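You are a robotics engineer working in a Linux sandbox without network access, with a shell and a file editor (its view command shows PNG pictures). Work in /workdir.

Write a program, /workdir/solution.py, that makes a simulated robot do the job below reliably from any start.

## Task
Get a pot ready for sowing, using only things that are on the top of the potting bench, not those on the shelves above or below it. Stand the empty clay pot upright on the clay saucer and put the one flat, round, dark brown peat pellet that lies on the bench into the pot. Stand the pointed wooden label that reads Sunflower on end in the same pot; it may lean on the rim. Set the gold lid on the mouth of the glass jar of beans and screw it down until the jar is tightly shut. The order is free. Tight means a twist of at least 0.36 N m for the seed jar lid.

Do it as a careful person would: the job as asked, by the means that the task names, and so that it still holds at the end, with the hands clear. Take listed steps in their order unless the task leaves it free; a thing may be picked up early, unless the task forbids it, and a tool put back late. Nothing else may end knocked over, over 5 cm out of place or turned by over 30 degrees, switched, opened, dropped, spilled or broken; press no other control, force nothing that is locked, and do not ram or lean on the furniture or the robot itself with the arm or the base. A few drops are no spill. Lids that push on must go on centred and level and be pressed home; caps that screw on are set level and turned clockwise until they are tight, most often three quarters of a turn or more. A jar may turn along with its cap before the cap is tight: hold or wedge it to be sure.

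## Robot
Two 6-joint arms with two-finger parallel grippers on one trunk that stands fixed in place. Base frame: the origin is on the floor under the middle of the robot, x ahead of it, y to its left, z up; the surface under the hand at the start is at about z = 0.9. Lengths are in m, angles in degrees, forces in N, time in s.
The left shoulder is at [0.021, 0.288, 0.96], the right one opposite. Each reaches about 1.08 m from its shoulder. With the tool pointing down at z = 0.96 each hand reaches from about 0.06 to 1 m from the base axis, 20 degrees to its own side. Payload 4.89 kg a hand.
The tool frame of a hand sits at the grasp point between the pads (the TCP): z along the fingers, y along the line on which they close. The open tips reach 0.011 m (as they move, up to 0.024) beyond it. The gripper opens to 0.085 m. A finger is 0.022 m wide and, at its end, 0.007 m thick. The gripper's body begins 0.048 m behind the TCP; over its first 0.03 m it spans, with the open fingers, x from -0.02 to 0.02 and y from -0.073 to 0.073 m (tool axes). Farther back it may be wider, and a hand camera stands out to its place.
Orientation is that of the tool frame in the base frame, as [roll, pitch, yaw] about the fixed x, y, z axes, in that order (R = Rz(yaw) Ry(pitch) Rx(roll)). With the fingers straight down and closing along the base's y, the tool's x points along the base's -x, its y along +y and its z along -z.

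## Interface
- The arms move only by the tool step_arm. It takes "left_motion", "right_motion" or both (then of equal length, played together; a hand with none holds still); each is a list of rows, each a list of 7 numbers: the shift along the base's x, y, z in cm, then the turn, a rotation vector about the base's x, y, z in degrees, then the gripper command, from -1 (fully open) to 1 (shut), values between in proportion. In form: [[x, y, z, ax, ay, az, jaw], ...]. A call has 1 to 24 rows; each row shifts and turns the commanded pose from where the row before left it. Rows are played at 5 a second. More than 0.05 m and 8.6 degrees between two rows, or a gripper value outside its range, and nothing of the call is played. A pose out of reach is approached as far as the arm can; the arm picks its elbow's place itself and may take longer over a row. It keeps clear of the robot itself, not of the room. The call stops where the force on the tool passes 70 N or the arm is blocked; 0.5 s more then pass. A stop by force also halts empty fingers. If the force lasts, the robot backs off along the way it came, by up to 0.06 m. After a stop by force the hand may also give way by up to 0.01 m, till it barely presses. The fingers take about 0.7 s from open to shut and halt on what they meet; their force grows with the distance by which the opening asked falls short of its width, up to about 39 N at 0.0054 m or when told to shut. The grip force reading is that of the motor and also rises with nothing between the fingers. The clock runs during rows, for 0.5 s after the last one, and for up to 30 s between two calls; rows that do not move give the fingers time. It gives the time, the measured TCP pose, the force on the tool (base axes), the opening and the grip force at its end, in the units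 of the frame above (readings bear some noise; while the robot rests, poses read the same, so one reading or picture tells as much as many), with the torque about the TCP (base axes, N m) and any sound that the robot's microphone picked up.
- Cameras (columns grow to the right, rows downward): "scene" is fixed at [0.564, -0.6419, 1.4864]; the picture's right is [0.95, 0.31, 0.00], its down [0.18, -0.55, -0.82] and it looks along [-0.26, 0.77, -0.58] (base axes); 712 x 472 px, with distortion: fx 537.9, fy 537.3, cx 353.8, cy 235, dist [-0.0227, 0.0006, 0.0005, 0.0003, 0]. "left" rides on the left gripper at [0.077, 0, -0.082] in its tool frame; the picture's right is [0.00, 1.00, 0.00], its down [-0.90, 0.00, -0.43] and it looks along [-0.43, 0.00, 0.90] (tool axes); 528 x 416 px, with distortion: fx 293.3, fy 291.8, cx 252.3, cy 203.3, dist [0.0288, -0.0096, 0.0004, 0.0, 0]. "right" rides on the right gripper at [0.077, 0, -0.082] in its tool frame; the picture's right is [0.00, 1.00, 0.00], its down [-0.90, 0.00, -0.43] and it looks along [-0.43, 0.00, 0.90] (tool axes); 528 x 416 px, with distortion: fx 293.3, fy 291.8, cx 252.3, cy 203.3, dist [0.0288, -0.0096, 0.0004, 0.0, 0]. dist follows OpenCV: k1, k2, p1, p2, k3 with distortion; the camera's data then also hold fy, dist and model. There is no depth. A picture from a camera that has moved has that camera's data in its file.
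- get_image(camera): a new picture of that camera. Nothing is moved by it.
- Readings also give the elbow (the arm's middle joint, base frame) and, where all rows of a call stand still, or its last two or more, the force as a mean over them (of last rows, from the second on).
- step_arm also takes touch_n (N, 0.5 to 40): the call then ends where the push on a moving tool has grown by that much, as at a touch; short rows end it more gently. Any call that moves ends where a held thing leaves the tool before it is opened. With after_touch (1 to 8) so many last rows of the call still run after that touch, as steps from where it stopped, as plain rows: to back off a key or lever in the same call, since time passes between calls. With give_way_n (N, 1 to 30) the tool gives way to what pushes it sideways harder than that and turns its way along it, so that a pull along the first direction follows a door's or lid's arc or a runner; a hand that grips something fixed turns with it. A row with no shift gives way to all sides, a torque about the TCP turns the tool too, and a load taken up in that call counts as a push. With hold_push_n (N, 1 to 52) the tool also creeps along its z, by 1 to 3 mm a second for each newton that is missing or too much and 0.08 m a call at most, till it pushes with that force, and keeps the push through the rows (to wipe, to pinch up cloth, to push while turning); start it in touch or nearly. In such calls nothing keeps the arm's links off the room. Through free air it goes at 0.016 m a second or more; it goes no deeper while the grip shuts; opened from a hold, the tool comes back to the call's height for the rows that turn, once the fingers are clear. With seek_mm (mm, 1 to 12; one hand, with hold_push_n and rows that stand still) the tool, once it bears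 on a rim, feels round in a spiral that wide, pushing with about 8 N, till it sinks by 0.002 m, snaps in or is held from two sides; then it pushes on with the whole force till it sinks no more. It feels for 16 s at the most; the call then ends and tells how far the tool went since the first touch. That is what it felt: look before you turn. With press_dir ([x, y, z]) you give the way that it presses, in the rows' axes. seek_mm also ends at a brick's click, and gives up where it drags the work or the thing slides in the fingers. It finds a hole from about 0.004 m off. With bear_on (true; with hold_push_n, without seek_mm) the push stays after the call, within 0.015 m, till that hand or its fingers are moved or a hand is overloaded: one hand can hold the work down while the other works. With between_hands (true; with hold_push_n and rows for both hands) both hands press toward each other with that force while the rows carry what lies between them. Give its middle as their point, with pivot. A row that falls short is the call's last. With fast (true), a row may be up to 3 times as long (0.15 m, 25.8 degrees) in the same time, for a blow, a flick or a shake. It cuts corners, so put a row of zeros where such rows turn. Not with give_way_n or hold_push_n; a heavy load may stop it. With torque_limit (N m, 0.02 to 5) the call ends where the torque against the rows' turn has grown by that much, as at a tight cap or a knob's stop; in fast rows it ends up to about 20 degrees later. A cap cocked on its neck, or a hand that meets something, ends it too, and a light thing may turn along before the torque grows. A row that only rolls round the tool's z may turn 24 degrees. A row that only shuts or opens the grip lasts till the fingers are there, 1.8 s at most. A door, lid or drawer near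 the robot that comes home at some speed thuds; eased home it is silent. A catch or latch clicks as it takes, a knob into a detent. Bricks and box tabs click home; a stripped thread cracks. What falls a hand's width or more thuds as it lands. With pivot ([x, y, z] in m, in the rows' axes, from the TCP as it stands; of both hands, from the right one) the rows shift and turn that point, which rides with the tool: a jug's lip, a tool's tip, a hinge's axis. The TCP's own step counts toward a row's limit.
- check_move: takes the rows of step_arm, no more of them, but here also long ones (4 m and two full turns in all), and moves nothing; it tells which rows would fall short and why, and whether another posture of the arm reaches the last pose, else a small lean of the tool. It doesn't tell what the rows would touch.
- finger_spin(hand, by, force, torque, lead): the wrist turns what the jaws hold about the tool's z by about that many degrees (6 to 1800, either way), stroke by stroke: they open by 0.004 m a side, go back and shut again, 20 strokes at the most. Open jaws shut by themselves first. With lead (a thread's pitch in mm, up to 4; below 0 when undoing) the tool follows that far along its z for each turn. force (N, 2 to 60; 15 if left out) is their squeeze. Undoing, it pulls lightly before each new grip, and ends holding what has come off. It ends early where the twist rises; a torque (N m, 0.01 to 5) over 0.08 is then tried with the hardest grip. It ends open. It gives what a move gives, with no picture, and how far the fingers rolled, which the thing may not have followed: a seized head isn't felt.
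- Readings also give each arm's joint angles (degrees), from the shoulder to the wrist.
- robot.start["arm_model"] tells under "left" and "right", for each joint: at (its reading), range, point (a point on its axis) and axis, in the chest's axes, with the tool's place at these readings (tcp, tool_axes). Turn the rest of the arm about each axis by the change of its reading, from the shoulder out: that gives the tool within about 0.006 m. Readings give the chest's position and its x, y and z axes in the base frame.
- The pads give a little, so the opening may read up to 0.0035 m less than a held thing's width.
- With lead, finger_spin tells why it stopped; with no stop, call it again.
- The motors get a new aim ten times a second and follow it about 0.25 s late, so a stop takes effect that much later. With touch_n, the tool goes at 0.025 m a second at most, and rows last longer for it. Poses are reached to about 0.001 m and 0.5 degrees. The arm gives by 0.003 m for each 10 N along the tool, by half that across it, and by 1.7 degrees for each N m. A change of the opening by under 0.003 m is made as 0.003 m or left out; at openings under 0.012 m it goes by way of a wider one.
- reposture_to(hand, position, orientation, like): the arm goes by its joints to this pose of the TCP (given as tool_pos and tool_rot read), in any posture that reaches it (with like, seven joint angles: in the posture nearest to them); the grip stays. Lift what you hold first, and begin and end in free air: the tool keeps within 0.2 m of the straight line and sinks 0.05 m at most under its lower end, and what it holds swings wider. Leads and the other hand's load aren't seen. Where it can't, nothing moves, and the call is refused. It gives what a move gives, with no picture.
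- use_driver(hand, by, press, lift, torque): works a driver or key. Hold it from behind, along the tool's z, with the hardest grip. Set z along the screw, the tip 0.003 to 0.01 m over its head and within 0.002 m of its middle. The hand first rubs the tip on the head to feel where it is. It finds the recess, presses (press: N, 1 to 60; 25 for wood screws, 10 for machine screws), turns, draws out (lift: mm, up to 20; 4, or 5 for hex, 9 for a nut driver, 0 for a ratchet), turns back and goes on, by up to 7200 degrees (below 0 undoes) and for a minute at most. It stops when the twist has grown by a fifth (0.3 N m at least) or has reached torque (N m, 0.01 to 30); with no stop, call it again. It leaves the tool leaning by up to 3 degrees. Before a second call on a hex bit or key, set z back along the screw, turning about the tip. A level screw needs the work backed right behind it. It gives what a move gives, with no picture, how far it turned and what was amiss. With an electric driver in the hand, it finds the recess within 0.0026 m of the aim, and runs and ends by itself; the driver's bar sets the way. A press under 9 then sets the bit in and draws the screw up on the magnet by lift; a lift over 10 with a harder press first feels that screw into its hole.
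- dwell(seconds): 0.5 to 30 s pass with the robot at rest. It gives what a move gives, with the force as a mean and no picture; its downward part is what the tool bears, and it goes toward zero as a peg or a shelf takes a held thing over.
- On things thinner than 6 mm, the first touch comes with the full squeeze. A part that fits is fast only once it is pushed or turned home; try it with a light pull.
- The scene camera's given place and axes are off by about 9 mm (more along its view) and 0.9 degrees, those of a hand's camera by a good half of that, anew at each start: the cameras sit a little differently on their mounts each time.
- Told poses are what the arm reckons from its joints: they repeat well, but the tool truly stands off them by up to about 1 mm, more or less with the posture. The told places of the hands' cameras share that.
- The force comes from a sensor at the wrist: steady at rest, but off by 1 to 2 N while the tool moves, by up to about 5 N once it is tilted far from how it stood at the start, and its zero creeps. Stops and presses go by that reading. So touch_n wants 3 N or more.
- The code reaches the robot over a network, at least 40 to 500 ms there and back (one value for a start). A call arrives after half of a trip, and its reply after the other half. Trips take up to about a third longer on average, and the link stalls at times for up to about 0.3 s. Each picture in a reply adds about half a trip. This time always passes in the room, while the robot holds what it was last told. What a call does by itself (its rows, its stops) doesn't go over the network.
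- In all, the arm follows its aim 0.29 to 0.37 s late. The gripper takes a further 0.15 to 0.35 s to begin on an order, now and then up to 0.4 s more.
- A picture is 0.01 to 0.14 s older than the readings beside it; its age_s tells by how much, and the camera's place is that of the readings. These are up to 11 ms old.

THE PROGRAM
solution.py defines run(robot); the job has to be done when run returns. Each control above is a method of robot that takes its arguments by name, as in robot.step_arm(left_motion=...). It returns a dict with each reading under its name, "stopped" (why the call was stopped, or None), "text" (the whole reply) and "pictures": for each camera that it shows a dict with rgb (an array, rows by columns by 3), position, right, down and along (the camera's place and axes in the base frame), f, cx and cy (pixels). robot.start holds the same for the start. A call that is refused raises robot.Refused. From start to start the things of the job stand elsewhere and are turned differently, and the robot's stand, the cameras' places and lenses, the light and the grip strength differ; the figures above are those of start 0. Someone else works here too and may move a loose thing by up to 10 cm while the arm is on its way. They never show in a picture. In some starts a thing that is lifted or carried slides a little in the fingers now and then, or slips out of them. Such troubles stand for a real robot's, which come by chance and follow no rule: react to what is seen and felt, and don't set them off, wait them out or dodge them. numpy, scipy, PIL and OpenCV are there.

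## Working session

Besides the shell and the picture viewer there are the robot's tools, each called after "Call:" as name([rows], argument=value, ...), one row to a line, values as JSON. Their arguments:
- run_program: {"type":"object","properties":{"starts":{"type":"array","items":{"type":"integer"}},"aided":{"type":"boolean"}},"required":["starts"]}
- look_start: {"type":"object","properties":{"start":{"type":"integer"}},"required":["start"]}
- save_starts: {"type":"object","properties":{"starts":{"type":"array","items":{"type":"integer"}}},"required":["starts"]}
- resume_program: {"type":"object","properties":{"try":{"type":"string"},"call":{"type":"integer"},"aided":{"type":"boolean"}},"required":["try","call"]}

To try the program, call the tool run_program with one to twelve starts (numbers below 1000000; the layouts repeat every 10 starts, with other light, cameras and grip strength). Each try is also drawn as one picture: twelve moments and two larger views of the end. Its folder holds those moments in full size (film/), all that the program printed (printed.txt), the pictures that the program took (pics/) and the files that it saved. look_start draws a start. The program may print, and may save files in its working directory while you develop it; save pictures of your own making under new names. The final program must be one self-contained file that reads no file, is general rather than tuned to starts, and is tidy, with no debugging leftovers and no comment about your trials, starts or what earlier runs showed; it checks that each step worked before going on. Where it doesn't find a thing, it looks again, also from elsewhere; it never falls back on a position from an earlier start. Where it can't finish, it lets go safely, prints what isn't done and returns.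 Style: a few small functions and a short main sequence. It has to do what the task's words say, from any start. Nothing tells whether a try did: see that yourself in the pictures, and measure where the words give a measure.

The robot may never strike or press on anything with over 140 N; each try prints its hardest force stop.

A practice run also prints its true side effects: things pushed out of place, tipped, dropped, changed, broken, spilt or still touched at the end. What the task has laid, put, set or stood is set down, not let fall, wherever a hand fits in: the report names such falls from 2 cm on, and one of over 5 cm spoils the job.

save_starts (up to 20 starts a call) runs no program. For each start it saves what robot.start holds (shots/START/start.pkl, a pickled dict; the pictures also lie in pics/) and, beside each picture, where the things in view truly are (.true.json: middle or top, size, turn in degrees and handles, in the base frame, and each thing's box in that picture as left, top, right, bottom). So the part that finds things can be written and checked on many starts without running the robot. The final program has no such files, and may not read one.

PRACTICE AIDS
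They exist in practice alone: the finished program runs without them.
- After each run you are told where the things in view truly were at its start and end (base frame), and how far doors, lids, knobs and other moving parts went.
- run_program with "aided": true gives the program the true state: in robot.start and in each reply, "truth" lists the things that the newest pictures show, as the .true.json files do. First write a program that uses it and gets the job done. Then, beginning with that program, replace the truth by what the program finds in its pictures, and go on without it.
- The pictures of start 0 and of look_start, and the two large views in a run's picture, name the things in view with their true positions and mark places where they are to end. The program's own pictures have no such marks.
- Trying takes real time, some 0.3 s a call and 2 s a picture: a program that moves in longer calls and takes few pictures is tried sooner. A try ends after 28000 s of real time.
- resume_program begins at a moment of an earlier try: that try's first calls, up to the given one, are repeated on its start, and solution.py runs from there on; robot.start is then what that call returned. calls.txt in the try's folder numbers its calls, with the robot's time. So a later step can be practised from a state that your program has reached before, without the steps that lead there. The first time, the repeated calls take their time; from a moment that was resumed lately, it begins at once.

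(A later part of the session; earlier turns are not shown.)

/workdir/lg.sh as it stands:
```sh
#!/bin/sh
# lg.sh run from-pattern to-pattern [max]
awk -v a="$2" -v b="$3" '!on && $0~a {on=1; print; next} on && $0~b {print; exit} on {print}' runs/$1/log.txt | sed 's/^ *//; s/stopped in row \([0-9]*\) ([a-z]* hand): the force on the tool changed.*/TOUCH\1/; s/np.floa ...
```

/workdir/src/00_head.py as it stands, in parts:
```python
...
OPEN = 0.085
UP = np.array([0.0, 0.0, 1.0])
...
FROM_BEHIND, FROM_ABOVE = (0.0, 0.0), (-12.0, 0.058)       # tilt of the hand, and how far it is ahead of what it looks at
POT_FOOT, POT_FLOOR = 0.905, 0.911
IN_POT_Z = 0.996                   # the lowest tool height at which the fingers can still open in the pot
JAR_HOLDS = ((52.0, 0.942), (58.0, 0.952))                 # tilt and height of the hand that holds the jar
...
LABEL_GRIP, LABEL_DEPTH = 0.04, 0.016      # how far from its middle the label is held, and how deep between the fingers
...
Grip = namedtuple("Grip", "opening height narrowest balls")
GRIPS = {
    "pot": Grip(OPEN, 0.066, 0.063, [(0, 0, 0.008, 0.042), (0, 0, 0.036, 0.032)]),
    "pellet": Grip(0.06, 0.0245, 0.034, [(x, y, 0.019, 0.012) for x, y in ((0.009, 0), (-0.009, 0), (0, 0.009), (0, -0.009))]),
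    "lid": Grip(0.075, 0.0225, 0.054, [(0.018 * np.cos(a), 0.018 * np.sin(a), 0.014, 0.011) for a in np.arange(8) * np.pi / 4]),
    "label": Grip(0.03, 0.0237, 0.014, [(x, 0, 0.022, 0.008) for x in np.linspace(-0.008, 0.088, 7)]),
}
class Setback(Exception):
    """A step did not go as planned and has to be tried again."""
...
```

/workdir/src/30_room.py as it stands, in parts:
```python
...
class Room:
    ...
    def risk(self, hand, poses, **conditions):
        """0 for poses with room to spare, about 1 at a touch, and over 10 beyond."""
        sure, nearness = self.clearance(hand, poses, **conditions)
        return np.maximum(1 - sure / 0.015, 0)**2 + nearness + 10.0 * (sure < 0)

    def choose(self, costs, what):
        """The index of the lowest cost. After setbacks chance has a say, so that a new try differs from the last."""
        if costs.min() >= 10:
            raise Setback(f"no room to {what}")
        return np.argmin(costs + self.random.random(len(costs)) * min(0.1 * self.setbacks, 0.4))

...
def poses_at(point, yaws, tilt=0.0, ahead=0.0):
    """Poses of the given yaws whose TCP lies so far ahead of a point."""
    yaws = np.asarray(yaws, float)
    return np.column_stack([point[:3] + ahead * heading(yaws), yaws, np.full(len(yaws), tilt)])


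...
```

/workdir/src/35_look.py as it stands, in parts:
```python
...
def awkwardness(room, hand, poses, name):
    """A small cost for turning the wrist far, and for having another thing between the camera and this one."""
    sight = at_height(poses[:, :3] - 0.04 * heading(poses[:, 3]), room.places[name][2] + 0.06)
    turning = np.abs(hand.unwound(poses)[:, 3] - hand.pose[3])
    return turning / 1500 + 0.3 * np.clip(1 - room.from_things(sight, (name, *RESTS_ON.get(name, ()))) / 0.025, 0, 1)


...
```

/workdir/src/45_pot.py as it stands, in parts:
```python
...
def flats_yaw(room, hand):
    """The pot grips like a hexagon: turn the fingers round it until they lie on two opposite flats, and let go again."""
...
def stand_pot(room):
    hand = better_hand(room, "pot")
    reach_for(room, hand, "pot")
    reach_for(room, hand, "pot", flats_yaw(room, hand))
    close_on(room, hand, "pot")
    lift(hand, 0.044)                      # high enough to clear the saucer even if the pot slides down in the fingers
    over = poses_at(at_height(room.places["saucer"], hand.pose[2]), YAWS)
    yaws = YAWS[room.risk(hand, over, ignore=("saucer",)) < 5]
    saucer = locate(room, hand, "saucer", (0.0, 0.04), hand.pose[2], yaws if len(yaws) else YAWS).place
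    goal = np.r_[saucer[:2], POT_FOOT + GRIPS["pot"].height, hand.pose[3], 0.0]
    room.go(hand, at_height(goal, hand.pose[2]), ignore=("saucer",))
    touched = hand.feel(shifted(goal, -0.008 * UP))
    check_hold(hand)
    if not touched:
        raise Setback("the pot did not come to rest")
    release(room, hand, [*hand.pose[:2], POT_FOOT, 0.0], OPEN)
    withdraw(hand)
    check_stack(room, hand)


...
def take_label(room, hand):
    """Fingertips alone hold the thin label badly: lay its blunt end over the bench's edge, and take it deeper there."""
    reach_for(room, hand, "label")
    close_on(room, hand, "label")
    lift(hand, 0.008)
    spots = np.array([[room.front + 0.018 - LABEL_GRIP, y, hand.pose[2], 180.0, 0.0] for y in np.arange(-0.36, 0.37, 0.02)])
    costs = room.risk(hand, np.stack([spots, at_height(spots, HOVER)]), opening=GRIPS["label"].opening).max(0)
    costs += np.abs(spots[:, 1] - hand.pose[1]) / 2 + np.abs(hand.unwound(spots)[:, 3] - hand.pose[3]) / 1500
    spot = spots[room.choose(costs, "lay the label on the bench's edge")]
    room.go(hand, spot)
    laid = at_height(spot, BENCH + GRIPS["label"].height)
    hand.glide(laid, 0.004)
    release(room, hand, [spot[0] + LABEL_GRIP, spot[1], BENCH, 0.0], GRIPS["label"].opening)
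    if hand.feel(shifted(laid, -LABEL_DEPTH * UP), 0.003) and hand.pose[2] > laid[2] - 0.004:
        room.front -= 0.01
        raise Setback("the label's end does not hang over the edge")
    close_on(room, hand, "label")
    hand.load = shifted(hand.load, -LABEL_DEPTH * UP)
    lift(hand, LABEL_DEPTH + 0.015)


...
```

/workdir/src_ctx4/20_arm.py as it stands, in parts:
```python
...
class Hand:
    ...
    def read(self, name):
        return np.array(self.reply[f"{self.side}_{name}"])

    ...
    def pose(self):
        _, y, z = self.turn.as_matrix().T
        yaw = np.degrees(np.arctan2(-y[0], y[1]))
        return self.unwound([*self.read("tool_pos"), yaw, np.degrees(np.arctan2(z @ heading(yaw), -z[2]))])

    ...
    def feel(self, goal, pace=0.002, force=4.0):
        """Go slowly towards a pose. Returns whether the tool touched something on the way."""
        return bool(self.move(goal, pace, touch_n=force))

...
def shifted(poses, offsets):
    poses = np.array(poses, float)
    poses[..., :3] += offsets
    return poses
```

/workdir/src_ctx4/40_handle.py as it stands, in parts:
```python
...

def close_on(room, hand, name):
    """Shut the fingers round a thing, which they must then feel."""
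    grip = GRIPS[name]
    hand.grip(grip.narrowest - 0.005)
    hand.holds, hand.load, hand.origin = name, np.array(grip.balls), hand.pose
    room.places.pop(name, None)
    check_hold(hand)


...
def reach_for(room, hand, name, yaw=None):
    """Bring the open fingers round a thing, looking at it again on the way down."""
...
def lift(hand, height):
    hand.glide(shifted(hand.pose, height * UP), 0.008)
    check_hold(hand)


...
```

Call:
run_program(starts=[36,37,38,39,31,33,24], aided=true)

```text
start 36: the program ran to its end; ended at 474 s after 325 calls; force stops 0; side effects: none; picture: runs/020_start36/film.png
truly, at the start (base frame, m): clay pot middle [0.395, -0.245, 0.937], turned -134.0 degrees; clay saucer middle [0.41, 0.038, 0.907], turned 81.0 degrees; peat pellet middle [0.583, -0.199, 0.904], turned 142.0 degrees; plant label middle [0.641, -0.284, 0.901], turned 88.0 degrees; seed jar middle [0.582, 0.135, 0.944], turned 107.0 degrees; peat pellet middle [0.774, 0.108, 1.364], turned -90.0 degrees; seed jar lid middle [0.45, 0.25, 0.906], turned -180.0 degrees; plant label middle [0.768, -0.221, 1.361], turned -91.0 degrees; peat pellet middle [0.782, 0.059, 1.364], turned -94.0 degrees; heat mat dial middle [0.712, 0.258, 0.94], turned to -60.0 degrees (shut -60.0, open 60.0); plant label middle [0.797, -0.339, 1.361], turned -93.0 degrees; garden trowel middle [0.478, -0.38, 0.913], turned -172.0 degrees; peat pellet middle [0.772, 0.011, 1.364], turned -92.0 degrees; plant label middle [0.804, -0.221, 1.361], turned -87.0 degrees; peat pellet middle [0.826, 0.108, 1.364], turned -89.0 degrees; peat pellet middle [0.831, 0.059, 1.364], turned -93.0 degrees
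truly, at the end (base frame, m): clay pot middle [0.409, 0.039, 0.942], turned -120.0 degrees; clay saucer middle [0.41, 0.038, 0.907], turned 81.0 degrees; plant label middle [0.42, 0.046, 0.96], turned 49.0 degrees; seed jar middle [0.581, 0.134, 0.944], turned 107.0 degrees; garden trowel middle [0.478, -0.38, 0.913], turned -172.0 degrees; seedling tray middle [0.46, 0.47, 0.934], turned -180.0 degrees; seed chest thyme drawer middle [0.314, -0.721, 1.158], slid to 0.0 (shut 0.0, open 0.125); seed pouch middle [0.43, -0.58, 0.901], its own corners [[0.467, -0.512, 0.9], [0.382, -0.519, 0.9], [0.393, -0.648, 0.9], [0.478, -0.641, 0.9]], 100% lying open; seed chest cosmos drawer middle [0.314, -0.721, 1.23], slid to -0.0 (shut 0.0, open 0.125); seed chest chili drawer middle [0.418, -0.721, 1.23], slid to 0.0 (shut 0.0, open 0.125); seed chest marigold drawer middle [0.418, -0.721, 1.302], slid to -0.0 (shut 0.0, open 0.125); hand brush middle [0.52, -0.67, 0.939], turned -180.0 degrees; seed chest tomato drawer middle [0.522, -0.721, 1.302], slid to 0.0 (shut 0.0, open 0.125); seed jar lid middle [0.581, 0.134, 0.985], turned -154.0 degrees; bag sealer press arm middle [0.704, -0.55, 1.065], turned to -32.0 degrees (shut -32.0, open 0.0)
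truly, parts that move: heat mat dial turns from -60 (shut) to 60 (open) degrees: -60 at the start, -60 to -60 on the way, -60 at the end; seed chest thyme drawer slides from 0 (shut) to 125 (open) mm: 0 at the start, 0 to 0 on the way, 0 at the end; seed chest cosmos drawer slides from 0 (shut) to 125 (open) mm: -0 at the start, -0 to -0 on the way, -0 at the end; seed chest chili drawer slides from 0 (shut) to 125 (open) mm: 0 at the start, 0 to 0 on the way, 0 at the end; seed chest marigold drawer slides from 0 (shut) to 125 (open) mm: -0 at the start, -0 to -0 on the way, -0 at the end; seed chest tomato drawer slides from 0 (shut) to 125 (open) mm: 0 at the start, 0 to 0 on the way, 0 at the end; bag sealer press arm turns from -32 (shut) to 0 (open) degrees: -32 at the start, -32 to -32 on the way, -32 at the end
Done.
calls 325 pics 42 real 856 cpu 31

start 37: the program ran to its end; ended at 797 s after 783 calls; force stops 0; side effects: clay pot tipped; picture: runs/020_start37/film.png
truly, at the start (base frame, m): clay pot middle [0.485, 0.014, 0.937], turned 160.0 degrees; clay saucer middle [0.62, -0.03, 0.907], turned 180.0 degrees; peat pellet middle [0.385, -0.2, 0.904], turned -119.0 degrees; plant label middle [0.494, -0.152, 0.901], turned 71.0 degrees; seed jar middle [0.652, 0.165, 0.944], turned -50.0 degrees; seed jar lid middle [0.45, 0.3, 0.906], turned 180.0 degrees; peat pellet middle [0.774, 0.158, 1.364], turned -90.0 degrees; peat pellet middle [0.782, 0.109, 1.364], turned -94.0 degrees; heat mat dial middle [0.712, 0.308, 0.94], turned to -60.0 degrees (shut -60.0, open 60.0); peat pellet middle [0.772, 0.06, 1.364], turned -92.0 degrees; peat pellet middle [0.826, 0.158, 1.364], turned -89.0 degrees; peat pellet middle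 [0.831, 0.109, 1.364], turned -93.0 degrees; peat pellet middle [0.825, 0.06, 1.364], turned -93.0 degrees; peat pellet middle [0.825, 0.06, 1.373], turned -91.0 degrees; heat mat middle [0.73, 0.447, 0.916], turned -90.0 degrees; seedling tray middle [0.46, 0.52, 0.934], turned 180.0 degrees
truly, at the end (base frame, m): clay pot middle [0.523, 0.073, 0.932], turned 150.0 degrees; clay saucer middle [0.62, -0.03, 0.907], turned 180.0 degrees; peat pellet middle [0.385, -0.2, 0.904], turned -119.0 degrees; plant label middle [0.494, -0.152, 0.901], turned 71.0 degrees; seed jar middle [0.653, 0.165, 0.944], turned -50.0 degrees; garden trowel middle [0.477, -0.331, 0.913], turned -172.0 degrees; seedling tray middle [0.46, 0.52, 0.934], turned 180.0 degrees; seed pouch middle [0.43, -0.53, 0.901], its own corners [[0.466, -0.462, 0.9], [0.382, -0.469, 0.9], [0.393, -0.599, 0.9], [0.478, -0.591, 0.9]], 100% lying open; hand brush middle [0.519, -0.62, 0.939], turned 180.0 degrees; seed jar lid middle [0.653, 0.165, 0.985], turned 18.0 degrees; heat mat dial middle [0.712, 0.308, 0.94], turned to -60.0 degrees (shut -60.0, open 60.0); bag sealer middle [0.71, -0.44, 0.945], turned 180.0 degrees
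truly, parts that move: heat mat dial turns from -60 (shut) to 60 (open) degrees: -60 at the start, -60 to -60 on the way, -60 at the end; bag sealer press arm turns from -32 (shut) to 0 (open) degrees: -32 at the start, -32 to -32 on the way, -32 at the end
Setback: stopped in row 6 (right hand): the held thing left the tool; the commanded pose is now the measured one
Setback: the pot was not found
Setback: the pot was not found
Setback: the pot was not found
Setback: the pot is not to be seen
Setback: the pot was not found
Setback: the pot is not to be seen
Setback: the pot is not to be seen
Not in place: label, pellet, pot.
calls 783 pics 193 real 1550 cpu 58

start 38: the program ran to its end; ended at 543 s after 419 calls; force stops 0; side effects: none; picture: runs/020_start38/film.png
truly, at the start (base frame, m): clay pot middle [0.44, -0.197, 0.937], turned 122.0 degrees; clay saucer middle [0.643, -0.198, 0.907], turned -9.0 degrees; peat pellet middle [0.595, -0.066, 0.904], turned -96.0 degrees; plant label middle [0.535, -0.239, 0.901], turned -82.0 degrees; seed jar middle [0.71, 0.093, 0.944], turned 107.0 degrees; seed jar lid middle [0.5, 0.25, 0.906], turned 180.0 degrees; garden trowel middle [0.527, -0.381, 0.913], turned -172.0 degrees; plant label middle [0.818, -0.221, 1.361], turned -91.0 degrees; bag sealer press arm middle [0.754, -0.55, 1.065], turned to -32.0 degrees (shut -32.0, open 0.0); seed chest chili drawer middle [0.468, -0.722, 1.23], slid to 0.0 (shut 0.0, open 0.125); seed chest marigold drawer middle [0.468, -0.722, 1.302], slid to -0.0 (shut 0.0, open 0.125); seed chest sunflower drawer middle [0.572, -0.722, 1.23], slid to -0.0 (shut 0.0, open 0.125); seed chest radish drawer middle [0.468, -0.722, 1.158], slid to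 0.0 (shut 0.0, open 0.125); seed chest tomato drawer middle [0.572, -0.722, 1.302], slid to 0.0 (shut 0.0, open 0.125); seed chest cornflower drawer middle [0.572, -0.722, 1.158], slid to 0.0 (shut 0.0, open 0.125); peat pellet middle [0.822, 0.01, 1.364], turned -92.0 degrees
truly, at the end (base frame, m): clay pot middle [0.644, -0.198, 0.942], turned 121.0 degrees; clay saucer middle [0.643, -0.198, 0.907], turned -9.0 degrees; peat pellet middle [0.644, -0.198, 0.915], turned -18.0 degrees; plant label middle [0.641, -0.184, 0.961], turned 103.0 degrees; seed jar middle [0.711, 0.093, 0.944], turned 103.0 degrees; garden trowel middle [0.527, -0.381, 0.913], turned -172.0 degrees; seedling tray middle [0.51, 0.47, 0.934], turned 180.0 degrees; seed chest thyme drawer middle [0.364, -0.722, 1.158], slid to 0.0 (shut 0.0, open 0.125); seed chest cosmos drawer middle [0.364, -0.722, 1.23], slid to -0.0 (shut 0.0, open 0.125); seed chest radish drawer middle [0.468, -0.722, 1.158], slid to 0.0 (shut 0.0, open 0.125); seed pouch middle [0.48, -0.58, 0.901], its own corners [[0.516, -0.512, 0.9], [0.432, -0.519, 0.9], [0.443, -0.649, 0.9], [0.528, -0.641, 0.9]], 100% lying open; seed chest lavender drawer middle [0.364, -0.722, 1.302], slid to -0.0 (shut 0.0, open 0.125); seed chest chili drawer middle [0.468, -0.722, 1.23], slid to 0.0 (shut 0.0, open 0.125); seed chest marigold drawer middle [0.468, -0.722, 1.302], slid to -0.0 (shut 0.0, open 0.125); hand brush middle [0.569, -0.67, 0.939], turned 180.0 degrees; seed chest cornflower drawer middle [0.572, -0.722, 1.158], slid to 0.0 (shut 0.0, open 0.125)
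truly, parts that move: bag sealer press arm turns from -32 (shut) to 0 (open) degrees: -32 at the start, -32 to -32 on the way, -32 at the end; seed chest chili drawer slides from 0 (shut) to 125 (open) mm: 0 at the start, 0 to 0 on the way, 0 at the end; seed chest marigold drawer slides from 0 (shut) to 125 (open) mm: -0 at the start, -0 to -0 on the way, -0 at the end; seed chest sunflower drawer slides from 0 (shut) to 125 (open) mm: -0 at the start, -0 to -0 on the way, -0 at the end; seed chest radish drawer slides from 0 (shut) to 125 (open) mm: 0 at the start, 0 to 0 on the way, 0 at the end; seed chest tomato drawer slides from 0 (shut) to 125 (open) mm: 0 at the start, 0 to 0 on the way, 0 at the end; seed chest cornflower drawer slides from 0 (shut) to 125 (open) mm: 0 at the start, 0 to 0 on the way, 0 at the end; seed chest thyme drawer slides from 0 (shut) to 125 (open) mm: 0 at the start, 0 to 0 on the way, 0 at the end
Setback: stopped in row 6 (right hand): the held thing left the tool; the commanded pose is now the measured one
Setback: stopped in row 6 (right hand): the held thing left the tool; the commanded pose is now the measured one
Done.
calls 419 pics 59 real 958 cpu 37

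start 39: the program ran to its end; ended at 382 s after 335 calls; force stops 0; side effects: none; picture: runs/020_start39/film.png
truly, at the start (base frame, m): clay pot middle [0.419, -0.111, 0.937], turned 23.0 degrees; clay saucer middle [0.577, -0.174, 0.907], turned -16.0 degrees; peat pellet middle [0.544, -0.026, 0.904], turned 71.0 degrees; plant label middle [0.582, -0.328, 0.901], turned -17.0 degrees; seed jar middle [0.756, 0.086, 0.944], turned 175.0 degrees; plant label middle [0.768, -0.271, 1.361], turned -91.0 degrees; plant label middle [0.804, -0.271, 1.361], turned -87.0 degrees; plant label middle [0.836, -0.271, 1.361], turned -89.0 degrees; peat pellet middle [0.772, -0.04, 1.364], turned -92.0 degrees; garden trowel middle [0.477, -0.431, 0.913], turned -172.0 degrees; seed jar lid middle [0.45, 0.2, 0.906], turned 180.0 degrees; plant label middle [0.87, -0.271, 1.361], turned -92.0 degrees; peat pellet middle [0.782, 0.009, 1.364], turned -94.0 degrees; peat pellet middle [0.825, -0.04, 1.364], turned -93.0 degrees; peat pellet middle [0.825, -0.04, 1.373], turned -91.0 degrees; peat pellet middle [0.774, 0.058, 1.364], turned -90.0 degrees
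truly, at the end (base frame, m): clay pot middle [0.577, -0.175, 0.942], turned 29.0 degrees; clay saucer middle [0.577, -0.174, 0.907], turned -16.0 degrees; plant label middle [0.591, -0.18, 0.961], turned -13.0 degrees; seed jar middle [0.755, 0.087, 0.944], turned 175.0 degrees; garden trowel middle [0.477, -0.431, 0.913], turned -172.0 degrees; seedling tray middle [0.46, 0.42, 0.934], turned 180.0 degrees; seed pouch middle [0.43, -0.63, 0.901], its own corners [[0.466, -0.562, 0.9], [0.382, -0.569, 0.9], [0.393, -0.699, 0.9], [0.478, -0.691, 0.9]], 100% lying open; seed chest thyme drawer middle [0.314, -0.772, 1.158], slid to 0.0 (shut 0.0, open 0.125); seed chest cosmos drawer middle [0.314, -0.772, 1.23], slid to -0.0 (shut 0.0, open 0.125); seed chest radish drawer middle [0.418, -0.772, 1.158], slid to 0.0 (shut 0.0, open 0.125); seed chest chili drawer middle [0.418, -0.772, 1.23], slid to 0.0 (shut 0.0, open 0.125); hand brush middle [0.519, -0.72, 0.939], turned 180.0 degrees; seed chest cornflower drawer middle [0.522, -0.772, 1.158], slid to 0.0 (shut 0.0, open 0.125); seed chest sunflower drawer middle [0.522, -0.772, 1.23], slid to -0.0 (shut 0.0, open 0.125); bag sealer press arm middle [0.704, -0.6, 1.065], turned to -32.0 degrees (shut -32.0, open 0.0)
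truly, parts that move: seed chest thyme drawer slides from 0 (shut) to 125 (open) mm: 0 at the start, 0 to 0 on the way, 0 at the end; seed chest cosmos drawer slides from 0 (shut) to 125 (open) mm: -0 at the start, -0 to -0 on the way, -0 at the end; seed chest radish drawer slides from 0 (shut) to 125 (open) mm: 0 at the start, 0 to 0 on the way, 0 at the end; seed chest chili drawer slides from 0 (shut) to 125 (open) mm: 0 at the start, 0 to 0 on the way, 0 at the end; seed chest cornflower drawer slides from 0 (shut) to 125 (open) mm: 0 at the start, 0 to 0 on the way, 0 at the end; seed chest sunflower drawer slides from 0 (shut) to 125 (open) mm: -0 at the start, -0 to -0 on the way, -0 at the end; heat mat dial turns from -60 (shut) to 60 (open) degrees: -60 at the start, -60 to -60 on the way, -60 at the end; bag sealer press arm turns from -32 (shut) to 0 (open) degrees: -32 at the start, -32 to -32 on the way, -32 at the end
Done.
calls 335 pics 44 real 767 cpu 33

start 31: the program ran to its end; ended at 349 s after 297 calls; force stops 0; side effects: none; picture: runs/020_start31/film.png
truly, at the start (base frame, m): clay pot middle [0.319, -0.152, 0.937], turned -49.0 degrees; clay saucer middle [0.678, 0.051, 0.907], turned -108.0 degrees; peat pellet middle [0.601, -0.06, 0.904], turned -12.0 degrees; plant label middle [0.556, -0.304, 0.901], turned 149.0 degrees; seed jar middle [0.461, -0.095, 0.944], turned 11.0 degrees; seed jar lid middle [0.4, 0.2, 0.906], turned -180.0 degrees; heat mat dial middle [0.662, 0.208, 0.94], turned to -60.0 degrees (shut -60.0, open 60.0); garden trowel middle [0.428, -0.43, 0.913], turned -172.0 degrees; spider plant middle [0.739, -0.223, 0.975], turned -180.0 degrees; bag sealer press arm middle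 [0.654, -0.6, 1.065], turned to -32.0 degrees (shut -32.0, open 0.0); heat mat middle [0.68, 0.348, 0.916], turned -90.0 degrees; seedling tray middle [0.41, 0.42, 0.934], turned -180.0 degrees; bag sealer middle [0.66, -0.54, 0.945], turned 180.0 degrees; heat mat plug middle [0.89, 0.15, 1.1], turned -90.0 degrees
truly, at the end (base frame, m): clay pot middle [0.677, 0.052, 0.942], turned -60.0 degrees; clay saucer middle [0.678, 0.051, 0.907], turned -108.0 degrees; plant label middle [0.67, 0.061, 0.959], turned 123.0 degrees; seed jar middle [0.461, -0.095, 0.944], turned 10.0 degrees; seedling tray middle [0.41, 0.42, 0.934], turned -180.0 degrees; garden trowel middle [0.428, -0.43, 0.913], turned -172.0 degrees; seed pouch middle [0.38, -0.63, 0.901], its own corners [[0.417, -0.562, 0.9], [0.332, -0.569, 0.9], [0.343, -0.698, 0.9], [0.428, -0.691, 0.9]], 100% lying open; seed jar lid middle [0.461, -0.095, 0.985], turned -63.0 degrees; hand brush middle [0.47, -0.72, 0.939], turned -180.0 degrees; heat mat dial middle [0.662, 0.208, 0.94], turned to -60.0 degrees (shut -60.0, open 60.0); bag sealer middle [0.66, -0.54, 0.945], turned 180.0 degrees; heat mat middle [0.68, 0.348, 0.916], turned -90.0 degrees; plant label middle [0.718, -0.271, 1.361], turned -91.0 degrees
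truly, parts that move: heat mat dial turns from -60 (shut) to 60 (open) degrees: -60 at the start, -60 to -60 on the way, -60 at the end; bag sealer press arm turns from -32 (shut) to 0 (open) degrees: -32 at the start, -32 to -32 on the way, -32 at the end
Done.
calls 297 pics 43 real 674 cpu 29

start 33: the program ran to its end; ended at 400 s after 330 calls; force stops 0; side effects: none; picture: runs/020_start33/film.png
truly, at the start (base frame, m): clay pot middle [0.414, -0.109, 0.937], turned 147.0 degrees; clay saucer middle [0.633, -0.019, 0.907], turned -17.0 degrees; peat pellet middle [0.482, -0.212, 0.904], turned -131.0 degrees; plant label middle [0.574, -0.244, 0.901], turned -110.0 degrees; seed jar middle [0.485, 0.026, 0.944], turned -142.0 degrees; seed jar lid middle [0.5, 0.25, 0.906], turned 180.0 degrees; garden trowel middle [0.527, -0.381, 0.913], turned -172.0 degrees; heat mat dial middle [0.762, 0.258, 0.94], turned to -60.0 degrees (shut -60.0, open 60.0); bag sealer press arm middle [0.754, -0.55, 1.065], turned to -32.0 degrees (shut -32.0, open 0.0)
truly, at the end (base frame, m): clay pot middle [0.634, -0.017, 0.942], turned 133.0 degrees; clay saucer middle [0.633, -0.019, 0.907], turned -17.0 degrees; peat pellet middle [0.634, -0.018, 0.915], turned -138.0 degrees; plant label middle [0.647, -0.02, 0.959], turned 6.0 degrees; seed jar middle [0.484, 0.027, 0.944], turned -141.0 degrees; garden trowel middle [0.527, -0.381, 0.913], turned -172.0 degrees; seedling tray middle [0.51, 0.47, 0.934], turned 180.0 degrees; seed chest thyme drawer middle [0.364, -0.722, 1.158], slid to 0.0 (shut 0.0, open 0.125); seed pouch middle [0.48, -0.58, 0.901], its own corners [[0.516, -0.512, 0.9], [0.432, -0.519, 0.9], [0.443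, -0.649, 0.9], [0.528, -0.641, 0.9]], 100% lying open; seed chest radish drawer middle [0.468, -0.722, 1.158], slid to 0.0 (shut 0.0, open 0.125); seed packet middle [0.468, -0.752, 1.145], turned -180.0 degrees; hand brush middle [0.569, -0.67, 0.939], turned 180.0 degrees; seed chest cornflower drawer middle [0.572, -0.722, 1.158], slid to 0.0 (shut 0.0, open 0.125); seed chest sunflower drawer middle [0.572, -0.722, 1.23], slid to -0.0 (shut 0.0, open 0.125); seed jar lid middle [0.484, 0.027, 0.985], turned 100.0 degrees
truly, parts that move: heat mat dial turns from -60 (shut) to 60 (open) degrees: -60 at the start, -60 to -60 on the way, -60 at the end; bag sealer press arm turns from -32 (shut) to 0 (open) degrees: -32 at the start, -32 to -32 on the way, -32 at the end; seed chest radish drawer slides from 0 (shut) to 125 (open) mm: 0 at the start, 0 to 0 on the way, 0 at the end; seed chest cornflower drawer slides from 0 (shut) to 125 (open) mm: 0 at the start, 0 to 0 on the way, 0 at the end; seed chest sunflower drawer slides from 0 (shut) to 125 (open) mm: -0 at the start, -0 to -0 on the way, -0 at the end; seed chest thyme drawer slides from 0 (shut) to 125 (open) mm: 0 at the start, 0 to 0 on the way, 0 at the end
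Done.
calls 330 pics 45 real 744 cpu 32

start 24: the program ran to its end; ended at 487 s after 319 calls; force stops 0; side effects: none; picture: runs/020_start24/film.png
truly, at the start (base frame, m): clay pot middle [0.351, -0.097, 0.937], turned -2.0 degrees; clay saucer middle [0.596, -0.189, 0.907], turned 29.0 degrees; peat pellet middle [0.381, -0.175, 0.904], turned -76.0 degrees; plant label middle [0.376, -0.326, 0.901], turned 177.0 degrees; seed jar middle [0.519, -0.017, 0.944], turned 128.0 degrees; seed jar lid middle [0.45, 0.2, 0.906], turned -180.0 degrees; garden trowel middle [0.478, -0.43, 0.913], turned -172.0 degrees; heat mat dial middle [0.712, 0.208, 0.94], turned to -60.0 degrees (shut -60.0, open 60.0); seedling tray middle [0.46, 0.42, 0.934], turned -180.0 degrees; bag sealer press arm middle [0.704, -0.6, 1.065], turned to -32.0 degrees (shut -32.0, open 0.0); heat mat middle [0.73, 0.348, 0.916], turned -90.0 degrees
truly, at the end (base frame, m): clay pot middle [0.596, -0.189, 0.942], turned -10.0 degrees; clay saucer middle [0.596, -0.189, 0.907], turned 29.0 degrees; plant label middle [0.608, -0.189, 0.958], turned -7.0 degrees; seed jar middle [0.52, -0.019, 0.944], turned 128.0 degrees; seedling tray middle [0.46, 0.42, 0.934], turned -180.0 degrees; garden trowel middle [0.478, -0.43, 0.913], turned -172.0 degrees; seed pouch middle [0.43, -0.63, 0.901], its own corners [[0.467, -0.562, 0.9], [0.382, -0.569, 0.9], [0.393, -0.698, 0.9], [0.478, -0.691, 0.9]], 100% lying open; hand brush middle [0.52, -0.72, 0.939], turned -180.0 degrees
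truly, parts that move: heat mat dial turns from -60 (shut) to 60 (open) degrees: -60 at the start, -60 to -60 on the way, -60 at the end; bag sealer press arm turns from -32 (shut) to 0 (open) degrees: -32 at the start, -32 to -32 on the way, -32 at the end
Done.
calls 319 pics 45 real 877 cpu 31
```

```bash
cd /workdir; for s in 37 38; do echo == $s; grep -B7 -A2 "^ *#.*held thing left" runs/020_start$s/log.txt | sed 's/^ *//; s/  */ /g' | cut -c1-110; done; echo == 35;  grep -B7 -A2 "^ *#.*held thing left" runs/019_start35/log.txt | sed 's/^ *//; s/  */ /g' | cut -c1-110; grep -m4 "\* pot" <(awk '/held thing left/{on=1} on' runs/020_start37/log.txt)
```

```text
== 37
= seen pot [0.486 0.012 0.9012 0. ] fit 1.00 seen 1.00 err [ 0. -0.]
= seen pot [0.486 0.012 0.9012 0. ] fit 1.00 seen 1.00 err [ 0. -0.]
#112 t114 r n2 [0.4874 0.0115 0.996 ] [38.6 0.1] w 0.0853 F [0.4, -0.2, -0.3] Tz 0.0 
#113 t118 r n8 {'touch_n': 4.0} [0.4874 0.0112 0.9677] [38.6 0.1] w 0.0853 F [0.5, -0.1, 0.1] Tz 0.0 
> close_on pot
#114 t119 r n1 [0.4861 0.0114 0.9678] [38.6 0.1] w 0.0693 F [0.0, 0.5, 0.5] Tz 0.01 
* pot (0.487, 0.011, 0.9, 159.0, 0)
#116 t121 r n6 [0.4866 0.01 1.0126] [38.6 0.1] w 0.0584 F [0.3, -0.1, -0.7] Tz -0.01 stopped in row 6 (right h
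* pot (0.522, 0.071, 0.892, 150.0, 81)
! Setback stopped in row 6 (right hand): the held thing left the tool; the commanded pose is now the measured 
== 38
> notice pot
= seen pot [ 0.44 -0.1974 0.9014 0. ] fit 1.00 seen 1.00 err [0. 0.6]
= seen pot [ 0.44 -0.1974 0.9014 0. ] fit 1.00 seen 1.00 err [0. 0.6]
#108 t126 r n2 [ 0.4398 -0.1978 0.996 ] [10.1 -0.2] w 0.0851 F [-0.9, -0.2, 0.3] Tz -0.02 
#109 t129 r n8 {'touch_n': 4.0} [ 0.44 -0.1976 0.9679] [10.1 -0.3] w 0.0851 F [-1.1, 0.0, 0.4] Tz 0.01 
> close_on pot
#110 t131 r n1 [ 0.4399 -0.1975 0.9681] [10.1 -0.3] w 0.07 F [-1.2, -0.5, 0.7] Tz 0.01 
#112 t133 r n6 [ 0.44 -0.1975 1.012 ] [10.1 -0.2] w 0.0585 F [-0.6, 0.3, -0.9] Tz -0.02 stopped in row 6 (righ
* pot (0.444, -0.199, 0.9, 160.0, 0)
! Setback stopped in row 6 (right hand): the held thing left the tool; the commanded pose is now the measured 
--
= seen pot [ 0.4447 -0.1986 0.9008 0. ] fit 1.00 seen 1.00 err [0.7 0.4]
= seen pot [ 0.4447 -0.1986 0.9008 0. ] fit 1.00 seen 1.00 err [0.7 0.4]
#152 t175 r n4 [ 0.4446 -0.1987 0.995 ] [-10.1 -0.1] w 0.0851 F [-0.6, -0.7, -0.5] Tz -0.01 
#153 t177 r n8 {'touch_n': 4.0} [ 0.4448 -0.1984 0.9668] [-10.1 -0.1] w 0.0851 F [-0.8, 0.0, -0.3] Tz 0.01 
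> close_on pot
#154 t179 r n1 [ 0.4449 -0.1985 0.967 ] [-10.1 -0.1] w 0.07 F [-0.4, 0.0, 0.2] Tz 0.03 
* pot (0.444, -0.198, 0.9, 168.0, 0)
#156 t181 r n6 [ 0.4444 -0.1986 1.0051] [-10.1 -0.1] w 0.058 F [-0.9, 0.1, -0.7] Tz -0.02 stopped in row 6 (ri
* pot (0.445, -0.199, 0.9, 170.0, 0)
! Setback stopped in row 6 (right hand): the held thing left the tool; the commanded pose is now the measured 
== 35
#100 t107 r n2 [ 0.3937 -0.1155 0.9953] [60.3 -0.1] w 0.0852 F [0.4, 0.2, -0.3] Tz 0.0 
#101 t109 r n8 {'touch_n': 4.0} [ 0.3936 -0.1151 0.9678] [60.4 -0.3] w 0.0852 F [-0.2, -0.1, 0.4] Tz 0.0 
> close_on pot
#102 t110 r n1 [ 0.3937 -0.1151 0.9681] [60.4 0.1] w 0.0707 F [-0.3, 0.0, 1.0] Tz -0.02 
#104 t112 r n4 [ 0.3935 -0.1165 0.9966] [60.3 0.1] w 0.0707 F [0.1, -0.2, -2.0] Tz 0.0 
* pot (0.394, -0.116, 0.928, -116.0, 0)
> locate saucer (0.0, 0.04)
#106 t114 r n10 [ 0.5204 -0.0554 0.9967] [60.4 0. ] w 0.058 F [0.0, -0.3, 0.5] Tz 0.0 stopped in row 6 (right 
* pot (0.459, -0.099, 0.9, -159.0, 0)
! Setback stopped in row 6 (right hand): the held thing left the tool; the commanded pose is now the measured 
     * pot (0.522, 0.071, 0.892, 150.0, 81)
       * pot (0.523, 0.073, 0.893, 150.0, 83)
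```

```bash
cd /workdir && W=120 ./lg.sh 020_start36 "> close_on label" "> check_contents" 40
```

```text
> close_on label
#290 t421 r n1 [0.6419 -0.2468 0.924] [88.2 0.1] w 0.0179 F [-0.2, 0.1, 2.1] Tz -0.01 
#292 t423 r n2 [0.6415 -0.2468 0.932] [88.2 0.1] w 0.0179 F [0.2, 0.0, -0.1] Tz -0.01 
* label (0.64, -0.284, 0.908, 88.0, 0)
#294 t427 r n9 [0.5086 -0.2417 0.9293] [149.5 -0.2] w 0.0179 F [0.5, 0.0, 0.5] Tz 0.0 
* label (0.541, -0.261, 0.905, 149.0, 0)
#296 t429 r n5 [0.3911 -0.2237 0.9304] [172.1 0.2] w 0.0179 F [0.5, -0.3, -0.1] Tz -0.01 
* label (0.428, -0.229, 0.906, 172.0, 0)
#298 t432 r n4 [0.2987 -0.2203 0.9316] [180.1 -0.] w 0.0179 F [0.5, 0.1, 0.4] Tz 0.01 
* label (0.336, -0.22, 0.907, 180.0, 0)
#300 t434 r n3 [0.2988 -0.2202 0.9242] [180. -0.1] w 0.0179 F [0.0, -0.2, 0.9] Tz -0.01 
* label (0.336, -0.22, 0.9, 180.0, 0)
> release [(0.3390000000000001), (-0.21999999999999986), 0.9, 0.0]
#301 t435 r n1 [0.2988 -0.2201 0.923] [180. -0.1] w 0.0304 F [0.1, -0.2, 0.6] Tz 0.02 
#302 t437 r n6 {'touch_n': 4.0} [0.2989 -0.2202 0.9069] [180. -0.1] w 0.0304 F [0.2, 0.2, 0.8] Tz 0.01 
> close_on label
#303 t439 r n1 [0.2989 -0.2202 0.9069] [180. -0.1] w 0.0175 F [0.3, 0.2, 0.9] Tz 0.02 
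* label (0.336, -0.22, 0.9, -180.0, 0)
#305 t442 r n4 [0.2991 -0.2201 0.9375] [180. -0.1] w 0.0175 F [0.1, 0.2, 0.0] Tz -0.02 
* label (0.336, -0.22, 0.93, -180.0, 0)
#307 t445 r n7 [0.3605 -0.078 0.9374] [134.3 6.6] w 0.0175 F [-0.1, -0.8, 0.2] Tz -0.01 
* label (0.386, -0.104, 0.919, 134.0, 7)
#309 t448 r n8 [0.4001 -0.0052 1.0492] [83.6 30.] w 0.0175 F [0.1, -1.8, -0.3] Tz 0.02 
* label (0.397, -0.034, 0.997, 84.0, 30)
#311 t451 r n7 [0.4225 0.0558 1.0891] [50.2 70.2] w 0.0175 F [-1.0, -2.9, -0.4] Tz 0.13 
* label (0.42, 0.052, 0.997, 51.0, 74)
#312 t455 r n17 {'touch_n': 3.0} [0.4225 0.0555 1.0116] [50.2 70.] w 0.0175 F [-0.7, -2.6, 1.1] Tz 0.12 TOUCH17
* label (0.42, 0.052, 0.92, 51.0, 74)
> release
#313 t457 r n1 [0.4225 0.0554 1.0115] [50.2 70.] w 0.0396 F [-0.8, -2.9, 0.1] Tz 0.13 
* label (0.42, 0.046, 0.916, 49.0, 50)
#315 t460 r n5 [0.377 0.0021 1.0156] [50.2 70.] w 0.0396 F [-0.5, -2.4, -0.3] Tz 0.14 
#316 t461 r n1 [0.3773 0.0021 1.0154] [50. 70.] w 0.0852 F [-0.3, -2.9, -0.4] Tz 0.19 
> check_contents label
```

```bash
cd /workdir && python3 - <<'E'
def sub(f,a,b):
    s=open(f).read(); assert s.count(a)==1,(f,a,s.count(a)); open(f,'w').write(s.replace(a,b))
H='src/00_head.py'
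sub(H,'"pot": Grip(OPEN, 0.066, 0.063,','"pot": Grip(OPEN, 0.066, 0.05,')
sub(H,'POT_FOOT, POT_FLOOR = 0.905, 0.911','POT_FOOT, POT_FLOOR = 0.905, 0.911\nPOT_DEPTH = 0.032                  # so far below a pinch of its collar, the pot is held by its taper')
K='src/40_handle.py'
sub(K,'''def close_on(room, hand, name):
    """Shut the fingers round a thing, which they must then feel."""
    grip = GRIPS[name]
    hand.grip(grip.narrowest - 0.005)
    hand.holds, hand.load, hand.origin = name, np.array(grip.balls), hand.pose''','''def close_on(room, hand, name, depth=0.0):
    """Shut the fingers round a thing, which they must then feel; they may first go down by a further depth."""
    grip = GRIPS[name]
    if depth and hand.feel(shifted(hand.pose, -depth * UP), 0.003):
        raise Setback(f"the fingers do not get far enough down round the {name}")
    hand.grip(grip.narrowest - 0.005)
    hand.holds, hand.load, hand.origin = name, shifted(grip.balls, -depth * UP), hand.pose''')
P='src/45_pot.py'
sub(P,'''    reach_for(room, hand, "pot", flats_yaw(room, hand))
    close_on(room, hand, "pot")
    lift(hand, 0.044)                      # high enough to clear the saucer even if the pot slides down in the fingers
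''','''    yaws, height = flats_yaw(room, hand) + np.arange(0, 360, 60), GRIPS["pot"].height - POT_DEPTH
    grasps = poses_at(room.places["pot"][:3] + height * UP, yaws)
    costs = room.risk(hand, grasps, ignore=("pot",)) + awkwardness(room, hand, grasps, "pot")
    reach_for(room, hand, "pot", yaws[room.choose(costs, "take the pot")])
    close_on(room, hand, "pot", POT_DEPTH)
    lift(hand, 0.028)
''')
sub(P,'(0.0, 0.04), hand.pose[2]','(0.0, 0.048), hand.pose[2]')
sub(P,'POT_FOOT + GRIPS["pot"].height, hand.pose[3]','POT_FOOT + height, hand.pose[3]')
sub(P,'''    if hand.feel(shifted(laid, -LABEL_DEPTH * UP), 0.003) and hand.pose[2] > laid[2] - 0.004:
        room.front -= 0.01
        raise Setback("the label's end does not hang over the edge")
    close_on(room, hand, "label")
    hand.load = shifted(hand.load, -LABEL_DEPTH * UP)
''','''    try:
        close_on(room, hand, "label", LABEL_DEPTH)
    except Setback:
        room.front -= 0.01 * (hand.pose[2] > laid[2] - 0.004)          # the fingers are still over the bench
        raise
''')
E
./build.sh exp/debug.py
```

```text
1305 solution.py
```

Call:
run_program(starts=[37,38,35,26], aided=true)

```text
start 37: the program ran to its end; ended at 450 s after 397 calls; force stops 0; side effects: none; picture: runs/021_start37/film.png
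truly, at the start (base frame, m): clay pot middle [0.485, 0.014, 0.937], turned 160.0 degrees; clay saucer middle [0.62, -0.03, 0.907], turned 180.0 degrees; peat pellet middle [0.385, -0.2, 0.904], turned -119.0 degrees; plant label middle [0.494, -0.152, 0.901], turned 71.0 degrees; seed jar middle [0.652, 0.165, 0.944], turned -50.0 degrees; seed jar lid middle [0.45, 0.3, 0.906], turned 180.0 degrees; peat pellet middle [0.774, 0.158, 1.364], turned -90.0 degrees; peat pellet middle [0.782, 0.109, 1.364], turned -94.0 degrees; heat mat dial middle [0.712, 0.308, 0.94], turned to -60.0 degrees (shut -60.0, open 60.0); peat pellet middle [0.772, 0.06, 1.364], turned -92.0 degrees; peat pellet middle [0.826, 0.158, 1.364], turned -89.0 degrees; peat pellet middle [0.831, 0.109, 1.364], turned -93.0 degrees; peat pellet middle [0.825, 0.06, 1.364], turned -93.0 degrees; peat pellet middle [0.825, 0.06, 1.373], turned -91.0 degrees; heat mat middle [0.73, 0.447, 0.916], turned -90.0 degrees; seedling tray middle [0.46, 0.52, 0.934], turned 180.0 degrees
truly, at the end (base frame, m): clay pot middle [0.619, -0.032, 0.942], turned 180.0 degrees; clay saucer middle [0.62, -0.03, 0.907], turned 180.0 degrees; plant label middle [0.632, -0.026, 0.961], turned 17.0 degrees; seed jar middle [0.652, 0.166, 0.944], turned -51.0 degrees; garden trowel middle [0.477, -0.331, 0.913], turned -172.0 degrees; seedling tray middle [0.46, 0.52, 0.934], turned 180.0 degrees; seed pouch middle [0.43, -0.53, 0.901], its own corners [[0.466, -0.462, 0.9], [0.382, -0.469, 0.9], [0.393, -0.599, 0.9], [0.478, -0.591, 0.9]], 100% lying open; hand brush middle [0.519, -0.62, 0.939], turned 180.0 degrees; seed jar lid middle [0.652, 0.166, 0.985], turned -56.0 degrees; heat mat dial middle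 [0.712, 0.308, 0.94], turned to -60.0 degrees (shut -60.0, open 60.0); bag sealer middle [0.71, -0.44, 0.945], turned 180.0 degrees
truly, parts that move: heat mat dial turns from -60 (shut) to 60 (open) degrees: -60 at the start, -60 to -60 on the way, -60 at the end; bag sealer press arm turns from -32 (shut) to 0 (open) degrees: -32 at the start, -32 to -32 on the way, -32 at the end
Setback: stopped in row 9 (right hand): the held thing left the tool; the commanded pose is now the measured one
Done.
calls 397 pics 55 real 932 cpu 42

start 38: the program ran to its end; ended at 431 s after 329 calls; force stops 0; side effects: none; picture: runs/021_start38/film.png
truly, at the start (base frame, m): clay pot middle [0.44, -0.197, 0.937], turned 122.0 degrees; clay saucer middle [0.643, -0.198, 0.907], turned -9.0 degrees; peat pellet middle [0.595, -0.066, 0.904], turned -96.0 degrees; plant label middle [0.535, -0.239, 0.901], turned -82.0 degrees; seed jar middle [0.71, 0.093, 0.944], turned 107.0 degrees; seed jar lid middle [0.5, 0.25, 0.906], turned 180.0 degrees; garden trowel middle [0.527, -0.381, 0.913], turned -172.0 degrees; plant label middle [0.818, -0.221, 1.361], turned -91.0 degrees; bag sealer press arm middle [0.754, -0.55, 1.065], turned to -32.0 degrees (shut -32.0, open 0.0); seed chest chili drawer middle [0.468, -0.722, 1.23], slid to 0.0 (shut 0.0, open 0.125); seed chest marigold drawer middle [0.468, -0.722, 1.302], slid to -0.0 (shut 0.0, open 0.125); seed chest sunflower drawer middle [0.572, -0.722, 1.23], slid to -0.0 (shut 0.0, open 0.125); seed chest radish drawer middle [0.468, -0.722, 1.158], slid to 0.0 (shut 0.0, open 0.125); seed chest tomato drawer middle [0.572, -0.722, 1.302], slid to 0.0 (shut 0.0, open 0.125); seed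 chest cornflower drawer middle [0.572, -0.722, 1.158], slid to 0.0 (shut 0.0, open 0.125); peat pellet middle [0.822, 0.01, 1.364], turned -92.0 degrees
truly, at the end (base frame, m): clay pot middle [0.643, -0.199, 0.942], turned 130.0 degrees; clay saucer middle [0.643, -0.198, 0.907], turned -9.0 degrees; plant label middle [0.642, -0.185, 0.962], turned 99.0 degrees; seed jar middle [0.71, 0.094, 0.944], turned 108.0 degrees; garden trowel middle [0.527, -0.381, 0.913], turned -172.0 degrees; seedling tray middle [0.51, 0.47, 0.934], turned 180.0 degrees; seed chest thyme drawer middle [0.364, -0.722, 1.158], slid to 0.0 (shut 0.0, open 0.125); seed chest cosmos drawer middle [0.364, -0.722, 1.23], slid to -0.0 (shut 0.0, open 0.125); seed chest radish drawer middle [0.468, -0.722, 1.158], slid to 0.0 (shut 0.0, open 0.125); seed pouch middle [0.48, -0.58, 0.901], its own corners [[0.516, -0.512, 0.9], [0.432, -0.519, 0.9], [0.443, -0.649, 0.9], [0.528, -0.641, 0.9]], 100% lying open; seed chest lavender drawer middle [0.364, -0.722, 1.302], slid to -0.0 (shut 0.0, open 0.125); seed chest chili drawer middle [0.468, -0.722, 1.23], slid to 0.0 (shut 0.0, open 0.125); seed chest marigold drawer middle [0.468, -0.722, 1.302], slid to -0.0 (shut 0.0, open 0.125); hand brush middle [0.569, -0.67, 0.939], turned 180.0 degrees; seed chest cornflower drawer middle [0.572, -0.722, 1.158], slid to 0.0 (shut 0.0, open 0.125); seed chest sunflower drawer middle [0.572, -0.722, 1.23], slid to -0.0 (shut 0.0, open 0.125)
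truly, parts that move: bag sealer press arm turns from -32 (shut) to 0 (open) degrees: -32 at the start, -32 to -32 on the way, -32 at the end; seed chest chili drawer slides from 0 (shut) to 125 (open) mm: 0 at the start, 0 to 0 on the way, 0 at the end; seed chest marigold drawer slides from 0 (shut) to 125 (open) mm: -0 at the start, -0 to -0 on the way, -0 at the end; seed chest sunflower drawer slides from 0 (shut) to 125 (open) mm: -0 at the start, -0 to -0 on the way, -0 at the end; seed chest radish drawer slides from 0 (shut) to 125 (open) mm: 0 at the start, 0 to 0 on the way, 0 at the end; seed chest tomato drawer slides from 0 (shut) to 125 (open) mm: 0 at the start, 0 to 0 on the way, 0 at the end; seed chest cornflower drawer slides from 0 (shut) to 125 (open) mm: 0 at the start, 0 to 0 on the way, 0 at the end; seed chest thyme drawer slides from 0 (shut) to 125 (open) mm: 0 at the start, 0 to 0 on the way, 0 at the end
Done.
calls 329 pics 43 real 883 cpu 35

start 35: the program ran to its end; ended at 354 s after 324 calls; force stops 0; side effects: none; picture: runs/021_start35/film.png
truly, at the start (base frame, m): clay pot middle [0.394, -0.115, 0.937], turned -115.0 degrees; clay saucer middle [0.592, -0.043, 0.907], turned 3.0 degrees; peat pellet middle [0.467, 0.079, 0.904], turned -149.0 degrees; plant label middle [0.388, -0.222, 0.901], turned 136.0 degrees; seed jar middle [0.559, 0.086, 0.944], turned 109.0 degrees; seed jar lid middle [0.45, 0.25, 0.906], turned 180.0 degrees; garden trowel middle [0.477, -0.381, 0.913], turned -172.0 degrees; heat mat dial middle [0.712, 0.258, 0.94], turned to -60.0 degrees (shut -60.0, open 60.0)
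truly, at the end (base frame, m): clay pot middle [0.591, -0.044, 0.942], turned -31.0 degrees; clay saucer middle [0.592, -0.043, 0.907], turned 3.0 degrees; plant label middle [0.605, -0.039, 0.961], turned 12.0 degrees; seed jar middle [0.559, 0.085, 0.944], turned 109.0 degrees; garden trowel middle [0.477, -0.381, 0.913], turned -172.0 degrees; seedling tray middle [0.46, 0.47, 0.934], turned 180.0 degrees; seed pouch middle [0.43, -0.58, 0.901], its own corners [[0.466, -0.512, 0.9], [0.382, -0.519, 0.9], [0.393, -0.649, 0.9], [0.478, -0.641, 0.9]], 100% lying open; hand brush middle [0.519, -0.67, 0.939], turned 180.0 degrees; seed jar lid middle [0.559, 0.085, 0.985], turned -17.0 degrees
truly, parts that move: heat mat dial turns from -60 (shut) to 60 (open) degrees: -60 at the start, -60 to -60 on the way, -60 at the end; bag sealer press arm turns from -32 (shut) to 0 (open) degrees: -32 at the start, -32 to -32 on the way, -32 at the end
Done.
calls 324 pics 45 real 763 cpu 33

start 26: the program ran to its end; ended at 375 s after 311 calls; force stops 0; side effects: none; picture: runs/021_start26/film.png
truly, at the start (base frame, m): clay pot middle [0.395, -0.245, 0.937], turned -134.0 degrees; clay saucer middle [0.41, 0.038, 0.907], turned 81.0 degrees; peat pellet middle [0.583, -0.199, 0.904], turned 142.0 degrees; plant label middle [0.641, -0.284, 0.901], turned 88.0 degrees; seed jar middle [0.582, 0.135, 0.944], turned 107.0 degrees; seed jar lid middle [0.45, 0.25, 0.906], turned 180.0 degrees; garden trowel middle [0.477, -0.381, 0.913], turned -172.0 degrees; peat pellet middle [0.772, 0.01, 1.364], turned -92.0 degrees; peat pellet middle [0.774, 0.108, 1.364], turned -90.0 degrees; peat pellet middle [0.782, 0.059, 1.364], turned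 -94.0 degrees
truly, at the end (base frame, m): clay saucer middle [0.41, 0.038, 0.907], turned 81.0 degrees; seed jar middle [0.582, 0.134, 0.944], turned 107.0 degrees; garden trowel middle [0.477, -0.381, 0.913], turned -172.0 degrees; seedling tray middle [0.46, 0.47, 0.934], turned 180.0 degrees; seed chest thyme drawer middle [0.314, -0.722, 1.158], slid to 0.0 (shut 0.0, open 0.125); seed pouch middle [0.43, -0.58, 0.901], its own corners [[0.466, -0.512, 0.9], [0.382, -0.519, 0.9], [0.393, -0.649, 0.9], [0.478, -0.641, 0.9]], 100% lying open; seed chest cosmos drawer middle [0.314, -0.722, 1.23], slid to -0.0 (shut 0.0, open 0.125); hand brush middle [0.519, -0.67, 0.939], turned 180.0 degrees; seed jar lid middle [0.582, 0.134, 0.985], turned -174.0 degrees; bag sealer press arm middle [0.704, -0.55, 1.065], turned to -32.0 degrees (shut -32.0, open 0.0)
truly, parts that move: seed chest thyme drawer slides from 0 (shut) to 125 (open) mm: 0 at the start, 0 to 0 on the way, 0 at the end; seed chest cosmos drawer slides from 0 (shut) to 125 (open) mm: -0 at the start, -0 to -0 on the way, -0 at the end; seed chest radish drawer slides from 0 (shut) to 125 (open) mm: 0 at the start, 0 to 0 on the way, 0 at the end; seed chest chili drawer slides from 0 (shut) to 125 (open) mm: 0 at the start, 0 to 0 on the way, 0 at the end; bag sealer press arm turns from -32 (shut) to 0 (open) degrees: -32 at the start, -32 to -32 on the way, -32 at the end; heat mat dial turns from -60 (shut) to 60 (open) degrees: -60 at the start, -60 to -60 on the way, -60 at the end; seed chest parsley drawer slides from 0 (shut) to 125 (open) mm: 0 at the start, 0 to 0 on the way, 0 at the end; seed chest lettuce drawer slides from 0 (shut) to 125 (open) mm: 0 at the start, 0 to 0 on the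 way, 0 at the end
Done.
calls 311 pics 42 real 799 cpu 31
```

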